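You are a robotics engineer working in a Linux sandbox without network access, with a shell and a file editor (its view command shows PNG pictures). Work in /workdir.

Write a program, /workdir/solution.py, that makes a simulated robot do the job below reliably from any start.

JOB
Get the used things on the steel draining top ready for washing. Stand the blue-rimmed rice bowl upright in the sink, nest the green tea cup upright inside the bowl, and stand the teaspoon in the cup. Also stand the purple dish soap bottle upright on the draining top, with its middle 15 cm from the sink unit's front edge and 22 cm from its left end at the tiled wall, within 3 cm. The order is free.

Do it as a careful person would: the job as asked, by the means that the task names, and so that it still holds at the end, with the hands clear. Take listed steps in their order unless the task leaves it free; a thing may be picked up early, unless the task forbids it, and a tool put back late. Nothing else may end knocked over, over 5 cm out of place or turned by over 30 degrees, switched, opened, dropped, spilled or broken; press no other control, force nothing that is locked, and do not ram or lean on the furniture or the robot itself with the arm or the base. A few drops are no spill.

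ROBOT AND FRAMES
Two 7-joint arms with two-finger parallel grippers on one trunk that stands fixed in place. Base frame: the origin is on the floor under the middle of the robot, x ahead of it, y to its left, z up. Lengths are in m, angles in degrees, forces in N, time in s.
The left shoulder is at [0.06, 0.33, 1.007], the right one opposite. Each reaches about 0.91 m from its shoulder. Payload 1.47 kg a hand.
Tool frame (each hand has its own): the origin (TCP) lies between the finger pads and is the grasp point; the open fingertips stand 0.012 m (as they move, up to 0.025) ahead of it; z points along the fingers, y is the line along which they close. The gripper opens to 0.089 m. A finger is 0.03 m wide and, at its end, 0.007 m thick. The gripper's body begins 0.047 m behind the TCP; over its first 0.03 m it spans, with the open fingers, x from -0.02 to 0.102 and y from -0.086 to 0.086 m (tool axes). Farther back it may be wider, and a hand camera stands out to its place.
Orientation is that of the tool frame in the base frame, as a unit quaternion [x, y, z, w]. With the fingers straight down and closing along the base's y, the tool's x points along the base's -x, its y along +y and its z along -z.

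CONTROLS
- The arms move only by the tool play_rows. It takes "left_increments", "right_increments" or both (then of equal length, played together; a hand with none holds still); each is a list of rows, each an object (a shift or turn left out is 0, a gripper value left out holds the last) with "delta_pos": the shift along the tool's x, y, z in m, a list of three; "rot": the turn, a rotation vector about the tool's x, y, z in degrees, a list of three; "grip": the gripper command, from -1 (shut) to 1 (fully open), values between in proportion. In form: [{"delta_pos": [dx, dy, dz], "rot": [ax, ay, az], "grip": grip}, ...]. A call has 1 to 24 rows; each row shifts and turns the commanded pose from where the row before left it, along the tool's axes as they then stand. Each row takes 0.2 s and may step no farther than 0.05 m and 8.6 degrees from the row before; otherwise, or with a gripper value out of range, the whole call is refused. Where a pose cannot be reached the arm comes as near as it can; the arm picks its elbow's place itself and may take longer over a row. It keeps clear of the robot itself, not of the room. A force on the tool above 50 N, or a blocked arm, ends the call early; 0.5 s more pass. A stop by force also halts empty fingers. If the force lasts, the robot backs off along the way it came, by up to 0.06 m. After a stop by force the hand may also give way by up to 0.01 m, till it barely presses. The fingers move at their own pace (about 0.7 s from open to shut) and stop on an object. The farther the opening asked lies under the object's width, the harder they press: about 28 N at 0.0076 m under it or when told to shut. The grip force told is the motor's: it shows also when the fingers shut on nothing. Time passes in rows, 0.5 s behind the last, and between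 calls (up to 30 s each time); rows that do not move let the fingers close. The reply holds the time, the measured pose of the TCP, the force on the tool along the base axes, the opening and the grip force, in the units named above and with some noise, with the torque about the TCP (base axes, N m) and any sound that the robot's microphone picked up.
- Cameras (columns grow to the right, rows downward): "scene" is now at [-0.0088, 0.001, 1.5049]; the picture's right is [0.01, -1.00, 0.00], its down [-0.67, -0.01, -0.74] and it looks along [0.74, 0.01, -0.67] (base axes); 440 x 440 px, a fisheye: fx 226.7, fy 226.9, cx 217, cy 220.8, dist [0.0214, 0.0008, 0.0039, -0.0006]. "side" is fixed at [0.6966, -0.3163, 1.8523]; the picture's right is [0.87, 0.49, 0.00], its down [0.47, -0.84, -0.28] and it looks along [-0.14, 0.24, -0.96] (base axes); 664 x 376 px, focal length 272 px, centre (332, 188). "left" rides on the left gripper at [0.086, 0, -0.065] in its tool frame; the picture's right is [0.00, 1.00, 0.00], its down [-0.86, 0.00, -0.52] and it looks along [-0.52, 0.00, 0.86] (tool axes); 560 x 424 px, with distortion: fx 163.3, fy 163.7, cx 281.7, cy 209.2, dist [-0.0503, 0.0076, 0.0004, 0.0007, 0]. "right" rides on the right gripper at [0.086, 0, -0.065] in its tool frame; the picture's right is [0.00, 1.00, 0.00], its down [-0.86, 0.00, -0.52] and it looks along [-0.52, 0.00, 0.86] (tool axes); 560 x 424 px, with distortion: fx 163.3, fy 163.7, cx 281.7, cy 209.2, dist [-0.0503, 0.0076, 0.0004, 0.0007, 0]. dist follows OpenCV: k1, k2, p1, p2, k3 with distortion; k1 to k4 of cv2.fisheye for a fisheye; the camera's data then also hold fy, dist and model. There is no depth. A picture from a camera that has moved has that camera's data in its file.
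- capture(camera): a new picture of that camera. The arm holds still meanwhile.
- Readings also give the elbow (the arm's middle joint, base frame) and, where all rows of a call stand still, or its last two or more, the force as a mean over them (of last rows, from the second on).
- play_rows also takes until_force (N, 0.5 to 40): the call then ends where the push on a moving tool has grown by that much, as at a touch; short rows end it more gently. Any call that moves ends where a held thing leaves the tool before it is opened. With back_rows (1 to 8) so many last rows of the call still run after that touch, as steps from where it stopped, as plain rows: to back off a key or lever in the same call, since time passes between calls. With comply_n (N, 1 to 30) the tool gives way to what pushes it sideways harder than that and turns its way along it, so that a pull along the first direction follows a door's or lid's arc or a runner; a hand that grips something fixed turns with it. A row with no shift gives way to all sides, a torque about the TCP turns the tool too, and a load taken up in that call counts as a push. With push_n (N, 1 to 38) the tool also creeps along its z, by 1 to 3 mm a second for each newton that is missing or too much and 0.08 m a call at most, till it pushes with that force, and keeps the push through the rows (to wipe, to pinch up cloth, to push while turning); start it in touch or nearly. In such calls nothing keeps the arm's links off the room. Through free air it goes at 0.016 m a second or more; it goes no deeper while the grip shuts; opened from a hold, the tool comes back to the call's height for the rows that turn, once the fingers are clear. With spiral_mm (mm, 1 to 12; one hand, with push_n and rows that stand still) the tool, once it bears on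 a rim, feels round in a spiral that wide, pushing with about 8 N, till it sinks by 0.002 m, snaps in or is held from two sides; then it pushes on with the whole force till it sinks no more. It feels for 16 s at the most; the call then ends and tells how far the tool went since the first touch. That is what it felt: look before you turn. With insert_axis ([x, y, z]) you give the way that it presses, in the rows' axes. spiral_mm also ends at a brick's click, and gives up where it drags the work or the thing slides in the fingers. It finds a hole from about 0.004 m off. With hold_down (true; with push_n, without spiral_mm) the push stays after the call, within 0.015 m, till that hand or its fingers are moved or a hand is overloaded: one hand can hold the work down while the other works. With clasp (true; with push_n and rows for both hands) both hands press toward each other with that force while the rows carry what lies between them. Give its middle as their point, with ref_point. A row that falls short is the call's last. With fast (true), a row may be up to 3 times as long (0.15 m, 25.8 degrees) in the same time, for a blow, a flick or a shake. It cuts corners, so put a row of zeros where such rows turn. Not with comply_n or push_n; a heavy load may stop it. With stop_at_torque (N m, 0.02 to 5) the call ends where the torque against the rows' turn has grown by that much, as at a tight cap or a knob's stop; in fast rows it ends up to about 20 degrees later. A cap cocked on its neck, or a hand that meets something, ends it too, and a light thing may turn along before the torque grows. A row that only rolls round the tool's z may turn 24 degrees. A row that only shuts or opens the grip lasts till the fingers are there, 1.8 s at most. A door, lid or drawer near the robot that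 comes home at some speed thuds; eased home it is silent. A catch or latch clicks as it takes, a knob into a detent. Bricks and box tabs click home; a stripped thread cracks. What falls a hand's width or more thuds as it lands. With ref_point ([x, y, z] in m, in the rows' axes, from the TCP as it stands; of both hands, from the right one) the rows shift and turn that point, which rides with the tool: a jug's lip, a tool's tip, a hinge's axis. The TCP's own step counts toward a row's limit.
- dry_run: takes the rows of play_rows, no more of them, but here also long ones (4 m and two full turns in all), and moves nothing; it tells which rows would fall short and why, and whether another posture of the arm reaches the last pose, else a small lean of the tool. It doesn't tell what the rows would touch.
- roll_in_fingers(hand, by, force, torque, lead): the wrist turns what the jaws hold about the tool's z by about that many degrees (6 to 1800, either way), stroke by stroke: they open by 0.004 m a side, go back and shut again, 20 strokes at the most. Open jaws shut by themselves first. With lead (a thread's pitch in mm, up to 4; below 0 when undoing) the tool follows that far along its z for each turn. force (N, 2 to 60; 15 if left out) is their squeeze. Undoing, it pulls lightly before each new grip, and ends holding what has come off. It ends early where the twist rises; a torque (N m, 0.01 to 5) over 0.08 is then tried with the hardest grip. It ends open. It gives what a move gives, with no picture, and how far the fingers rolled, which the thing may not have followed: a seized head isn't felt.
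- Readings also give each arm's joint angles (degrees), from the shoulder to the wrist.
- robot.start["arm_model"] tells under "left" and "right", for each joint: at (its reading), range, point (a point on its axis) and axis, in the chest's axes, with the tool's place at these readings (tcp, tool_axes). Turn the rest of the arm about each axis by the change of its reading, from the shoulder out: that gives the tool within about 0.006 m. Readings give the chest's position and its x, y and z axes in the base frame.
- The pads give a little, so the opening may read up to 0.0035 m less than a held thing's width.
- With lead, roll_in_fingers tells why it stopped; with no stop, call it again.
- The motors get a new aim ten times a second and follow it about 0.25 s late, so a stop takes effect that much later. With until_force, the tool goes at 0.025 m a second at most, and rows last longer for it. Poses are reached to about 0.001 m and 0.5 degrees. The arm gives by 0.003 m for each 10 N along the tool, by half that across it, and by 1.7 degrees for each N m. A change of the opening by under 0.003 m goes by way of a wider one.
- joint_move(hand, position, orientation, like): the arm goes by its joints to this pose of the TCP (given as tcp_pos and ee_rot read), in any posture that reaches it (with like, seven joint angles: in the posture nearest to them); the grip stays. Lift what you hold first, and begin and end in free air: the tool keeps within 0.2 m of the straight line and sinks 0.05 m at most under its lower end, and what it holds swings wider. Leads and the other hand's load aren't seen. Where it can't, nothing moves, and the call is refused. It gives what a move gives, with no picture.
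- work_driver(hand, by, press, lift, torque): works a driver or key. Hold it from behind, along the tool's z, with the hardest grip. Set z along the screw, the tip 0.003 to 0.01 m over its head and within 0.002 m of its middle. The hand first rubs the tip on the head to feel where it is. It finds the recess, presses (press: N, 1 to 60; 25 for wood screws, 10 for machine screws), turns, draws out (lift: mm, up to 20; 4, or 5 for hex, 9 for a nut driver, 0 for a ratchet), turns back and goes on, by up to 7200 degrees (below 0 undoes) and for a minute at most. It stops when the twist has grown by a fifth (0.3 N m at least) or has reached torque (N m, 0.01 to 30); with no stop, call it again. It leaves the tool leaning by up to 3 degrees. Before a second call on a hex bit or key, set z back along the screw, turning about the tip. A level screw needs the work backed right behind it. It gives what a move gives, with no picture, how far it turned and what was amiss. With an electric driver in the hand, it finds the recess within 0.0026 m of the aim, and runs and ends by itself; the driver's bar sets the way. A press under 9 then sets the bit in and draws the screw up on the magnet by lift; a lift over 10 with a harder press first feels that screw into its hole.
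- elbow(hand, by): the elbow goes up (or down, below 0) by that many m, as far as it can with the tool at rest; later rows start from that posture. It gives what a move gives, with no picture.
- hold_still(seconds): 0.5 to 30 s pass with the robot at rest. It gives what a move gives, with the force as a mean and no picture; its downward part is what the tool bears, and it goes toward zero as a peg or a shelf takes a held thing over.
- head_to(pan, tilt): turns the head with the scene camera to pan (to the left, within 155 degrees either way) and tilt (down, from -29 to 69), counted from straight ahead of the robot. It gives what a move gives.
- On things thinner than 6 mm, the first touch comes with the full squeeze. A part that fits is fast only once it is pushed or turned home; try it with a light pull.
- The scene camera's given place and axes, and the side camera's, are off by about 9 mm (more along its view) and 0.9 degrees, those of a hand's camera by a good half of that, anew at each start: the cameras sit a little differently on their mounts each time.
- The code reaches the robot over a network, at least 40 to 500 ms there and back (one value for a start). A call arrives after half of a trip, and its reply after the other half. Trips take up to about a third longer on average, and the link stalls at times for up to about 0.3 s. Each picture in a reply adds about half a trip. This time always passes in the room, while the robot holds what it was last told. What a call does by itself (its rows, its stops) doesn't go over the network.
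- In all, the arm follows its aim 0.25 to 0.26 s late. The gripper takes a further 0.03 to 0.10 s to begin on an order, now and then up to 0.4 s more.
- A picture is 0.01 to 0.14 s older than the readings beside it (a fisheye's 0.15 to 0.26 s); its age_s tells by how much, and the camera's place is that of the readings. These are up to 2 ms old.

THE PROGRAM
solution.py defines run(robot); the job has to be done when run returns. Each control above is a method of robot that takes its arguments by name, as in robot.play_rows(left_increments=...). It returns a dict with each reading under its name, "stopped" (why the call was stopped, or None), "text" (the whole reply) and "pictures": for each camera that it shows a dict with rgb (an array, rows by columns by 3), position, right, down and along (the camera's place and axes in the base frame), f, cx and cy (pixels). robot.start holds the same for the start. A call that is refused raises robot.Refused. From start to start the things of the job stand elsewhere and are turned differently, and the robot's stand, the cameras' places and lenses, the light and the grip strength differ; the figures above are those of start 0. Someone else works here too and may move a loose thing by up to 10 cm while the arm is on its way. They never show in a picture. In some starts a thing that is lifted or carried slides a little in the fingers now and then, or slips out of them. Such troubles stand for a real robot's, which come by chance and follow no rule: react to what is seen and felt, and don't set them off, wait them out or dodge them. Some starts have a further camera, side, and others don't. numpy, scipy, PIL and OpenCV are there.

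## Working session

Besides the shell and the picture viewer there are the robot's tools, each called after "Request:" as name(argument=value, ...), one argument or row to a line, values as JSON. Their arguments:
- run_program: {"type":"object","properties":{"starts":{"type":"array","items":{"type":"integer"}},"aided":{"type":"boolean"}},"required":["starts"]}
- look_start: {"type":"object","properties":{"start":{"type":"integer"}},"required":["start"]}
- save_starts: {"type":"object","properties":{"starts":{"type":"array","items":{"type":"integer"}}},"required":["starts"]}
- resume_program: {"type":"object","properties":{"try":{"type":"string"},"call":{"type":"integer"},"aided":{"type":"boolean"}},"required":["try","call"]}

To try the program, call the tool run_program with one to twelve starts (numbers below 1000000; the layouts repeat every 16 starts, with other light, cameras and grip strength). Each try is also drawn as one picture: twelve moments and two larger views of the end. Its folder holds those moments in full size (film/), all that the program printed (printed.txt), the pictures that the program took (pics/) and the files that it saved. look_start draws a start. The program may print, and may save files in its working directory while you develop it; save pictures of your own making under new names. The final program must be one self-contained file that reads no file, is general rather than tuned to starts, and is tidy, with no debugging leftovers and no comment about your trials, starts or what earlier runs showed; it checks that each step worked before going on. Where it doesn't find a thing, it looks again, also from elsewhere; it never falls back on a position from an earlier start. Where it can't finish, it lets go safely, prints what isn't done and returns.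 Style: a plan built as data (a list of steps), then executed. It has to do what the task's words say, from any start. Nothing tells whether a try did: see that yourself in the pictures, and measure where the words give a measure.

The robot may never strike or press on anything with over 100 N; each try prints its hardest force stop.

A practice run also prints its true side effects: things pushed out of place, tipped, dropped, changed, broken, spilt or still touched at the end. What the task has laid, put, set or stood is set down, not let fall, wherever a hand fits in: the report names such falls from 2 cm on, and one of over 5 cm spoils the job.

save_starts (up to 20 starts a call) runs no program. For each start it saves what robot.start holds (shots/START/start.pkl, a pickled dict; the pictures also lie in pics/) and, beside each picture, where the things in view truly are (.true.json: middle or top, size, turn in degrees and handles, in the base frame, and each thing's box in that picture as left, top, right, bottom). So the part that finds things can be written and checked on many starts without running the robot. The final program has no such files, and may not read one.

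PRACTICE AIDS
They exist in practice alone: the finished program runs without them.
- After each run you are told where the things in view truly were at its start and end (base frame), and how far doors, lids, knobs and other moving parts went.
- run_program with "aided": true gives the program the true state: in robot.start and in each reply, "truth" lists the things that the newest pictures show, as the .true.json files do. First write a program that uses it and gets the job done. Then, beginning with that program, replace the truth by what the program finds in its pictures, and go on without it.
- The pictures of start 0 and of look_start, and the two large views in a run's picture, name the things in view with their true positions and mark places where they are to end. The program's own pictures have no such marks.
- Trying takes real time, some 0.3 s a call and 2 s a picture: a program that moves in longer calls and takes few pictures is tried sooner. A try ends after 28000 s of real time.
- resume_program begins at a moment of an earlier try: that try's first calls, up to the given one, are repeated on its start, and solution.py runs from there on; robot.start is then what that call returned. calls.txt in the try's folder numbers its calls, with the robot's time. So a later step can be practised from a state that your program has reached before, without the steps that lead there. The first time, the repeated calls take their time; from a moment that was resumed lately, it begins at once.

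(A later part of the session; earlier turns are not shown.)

View /tmp/sheet3031.png

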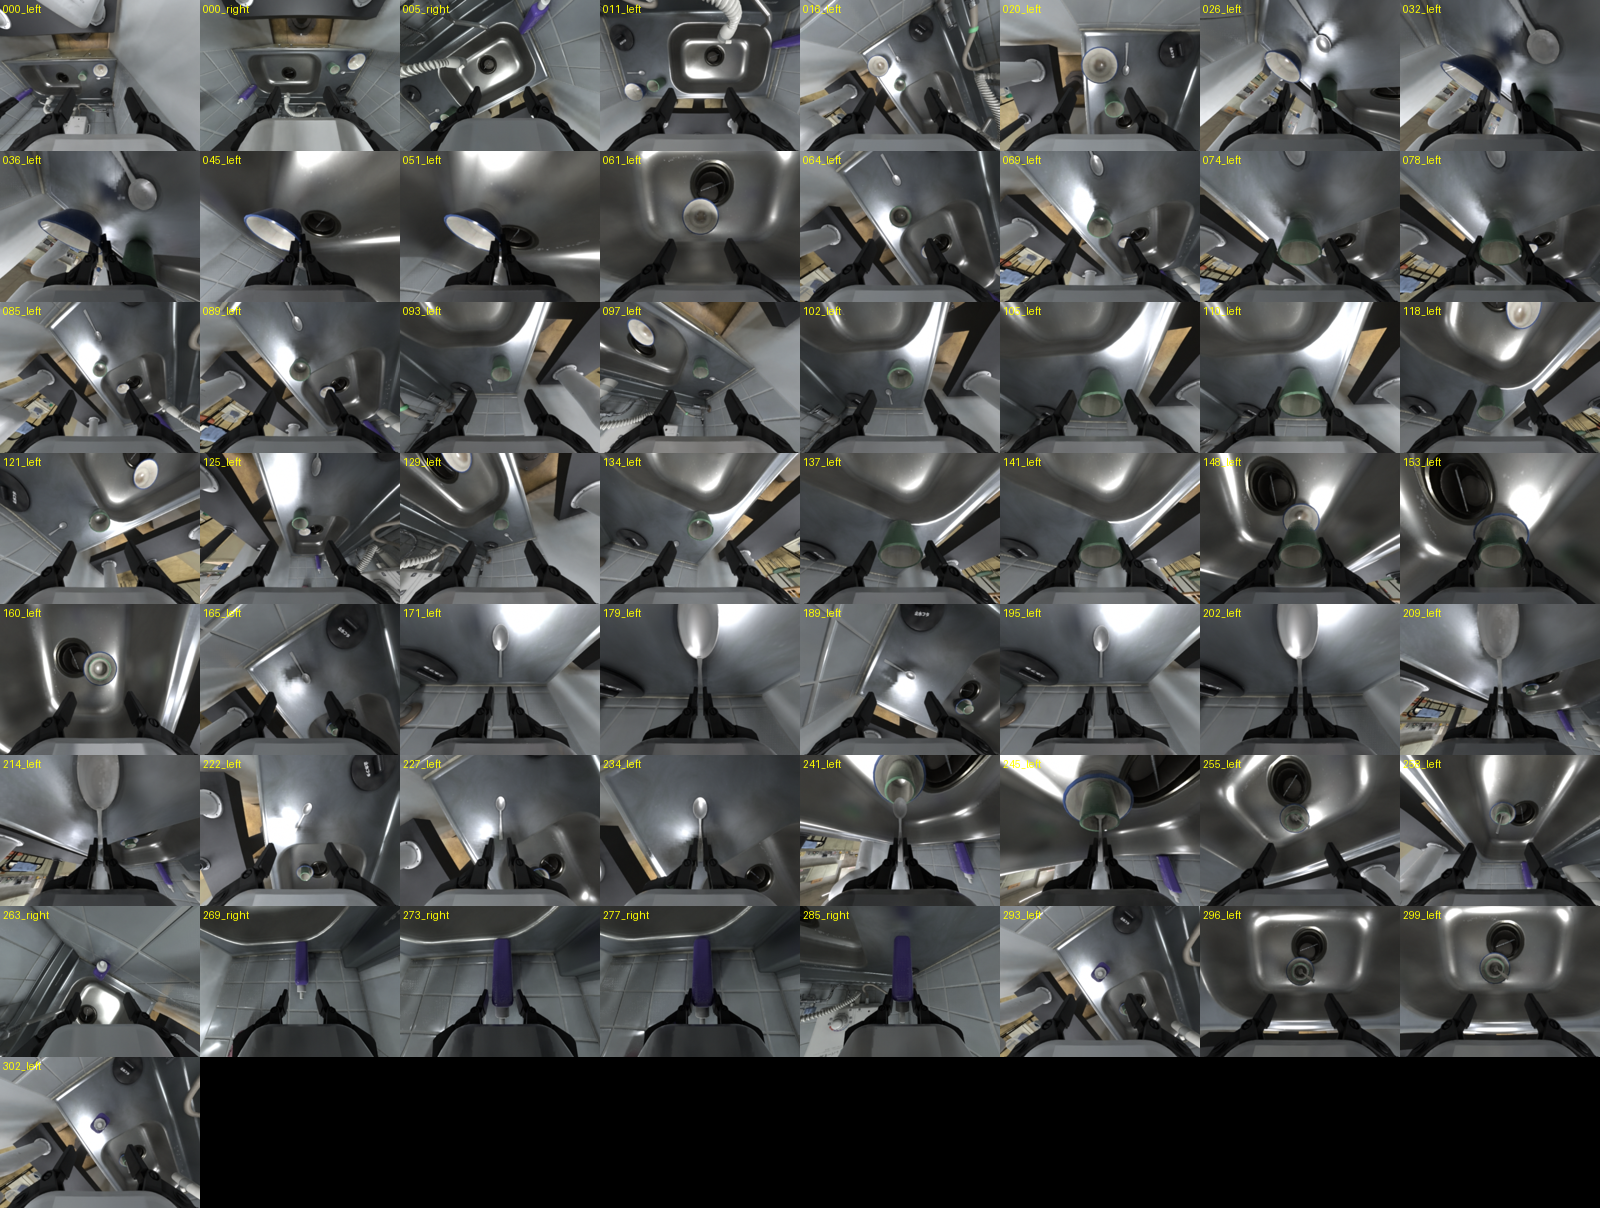

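View /tmp/sheet3033.png

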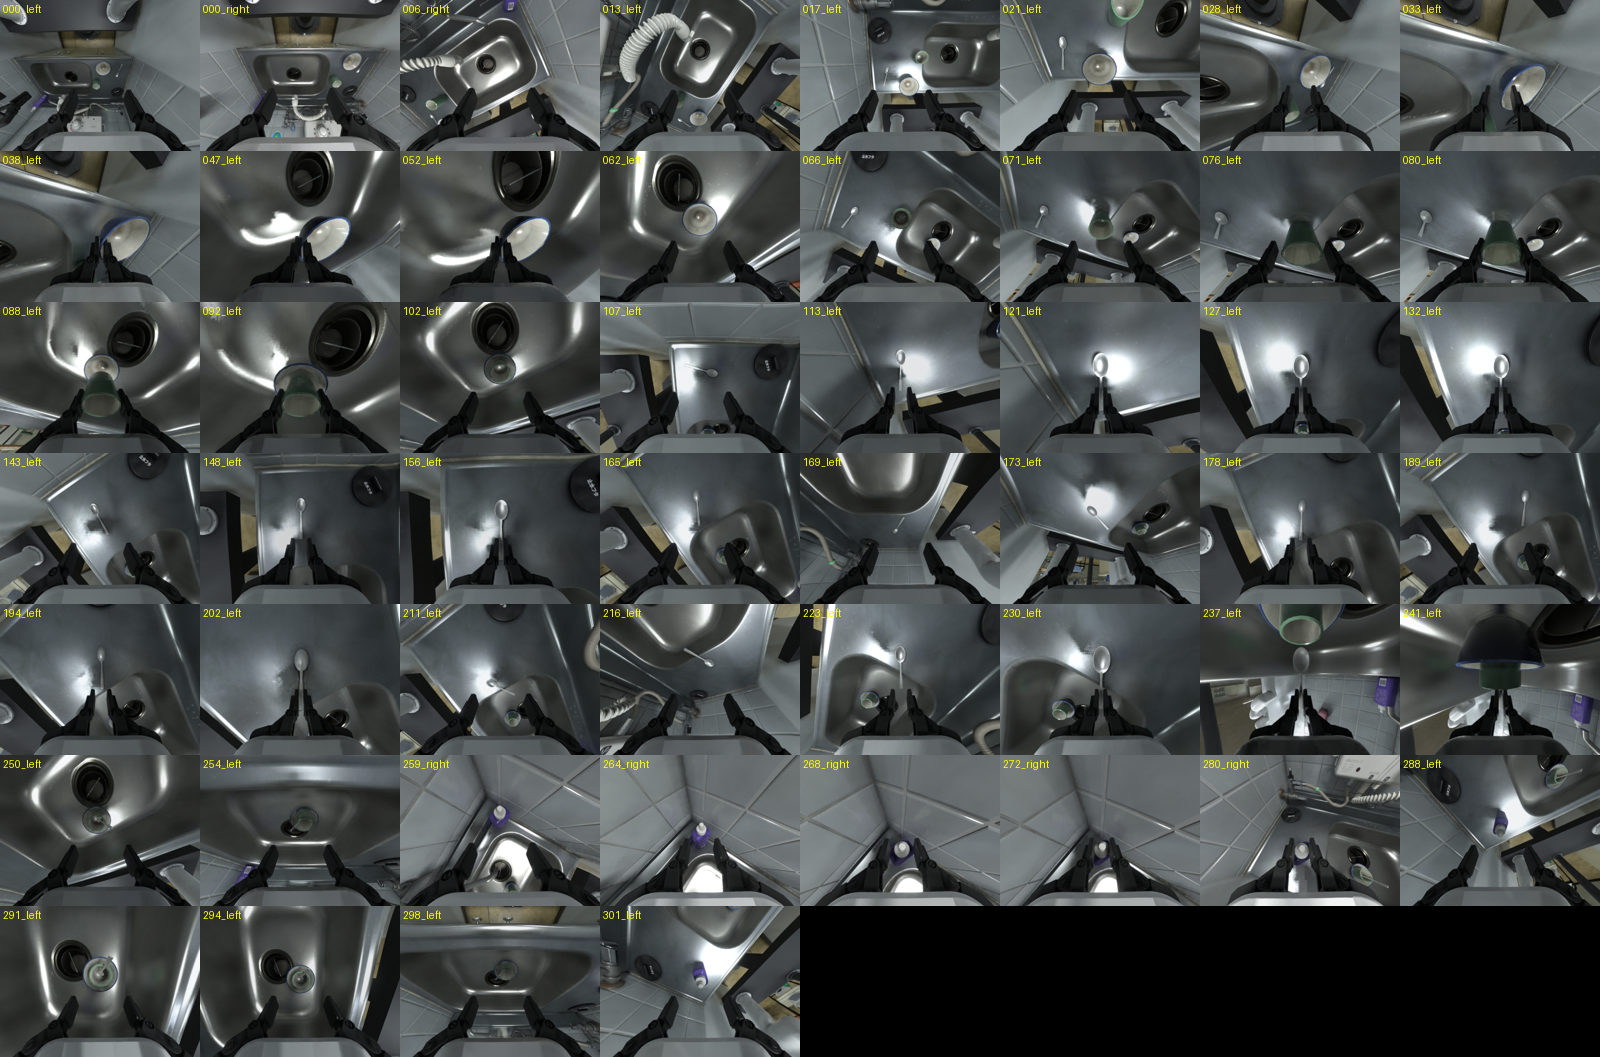

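View /tmp/sheet3035.png

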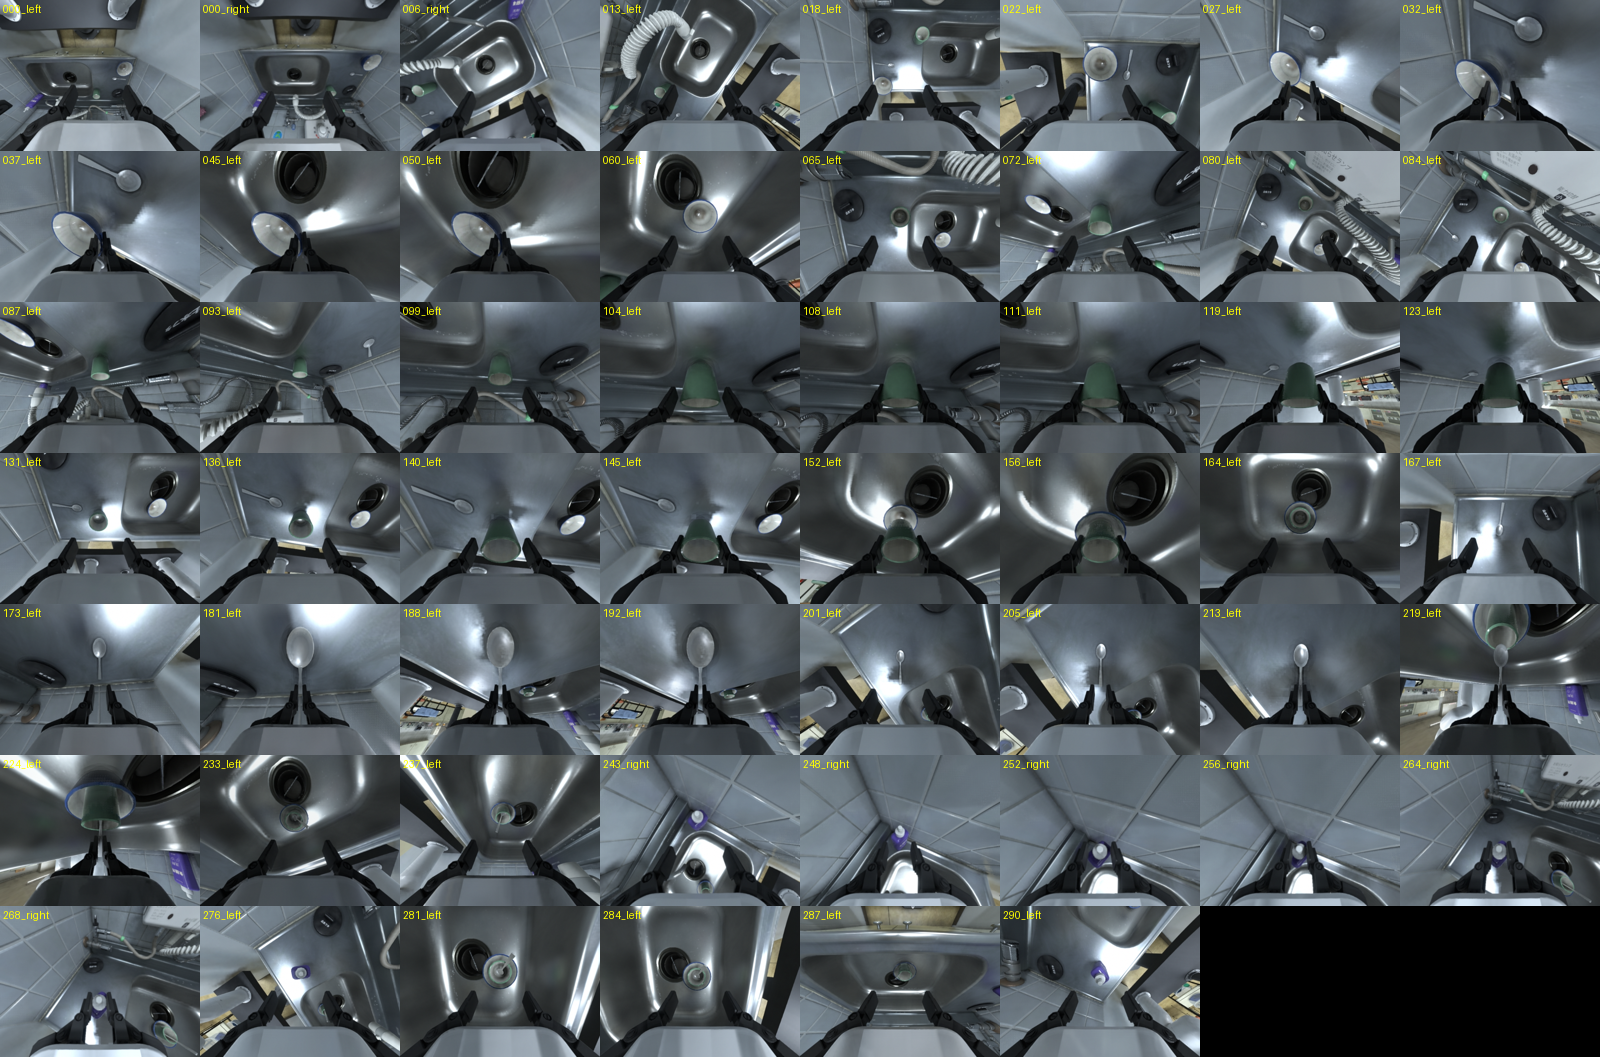

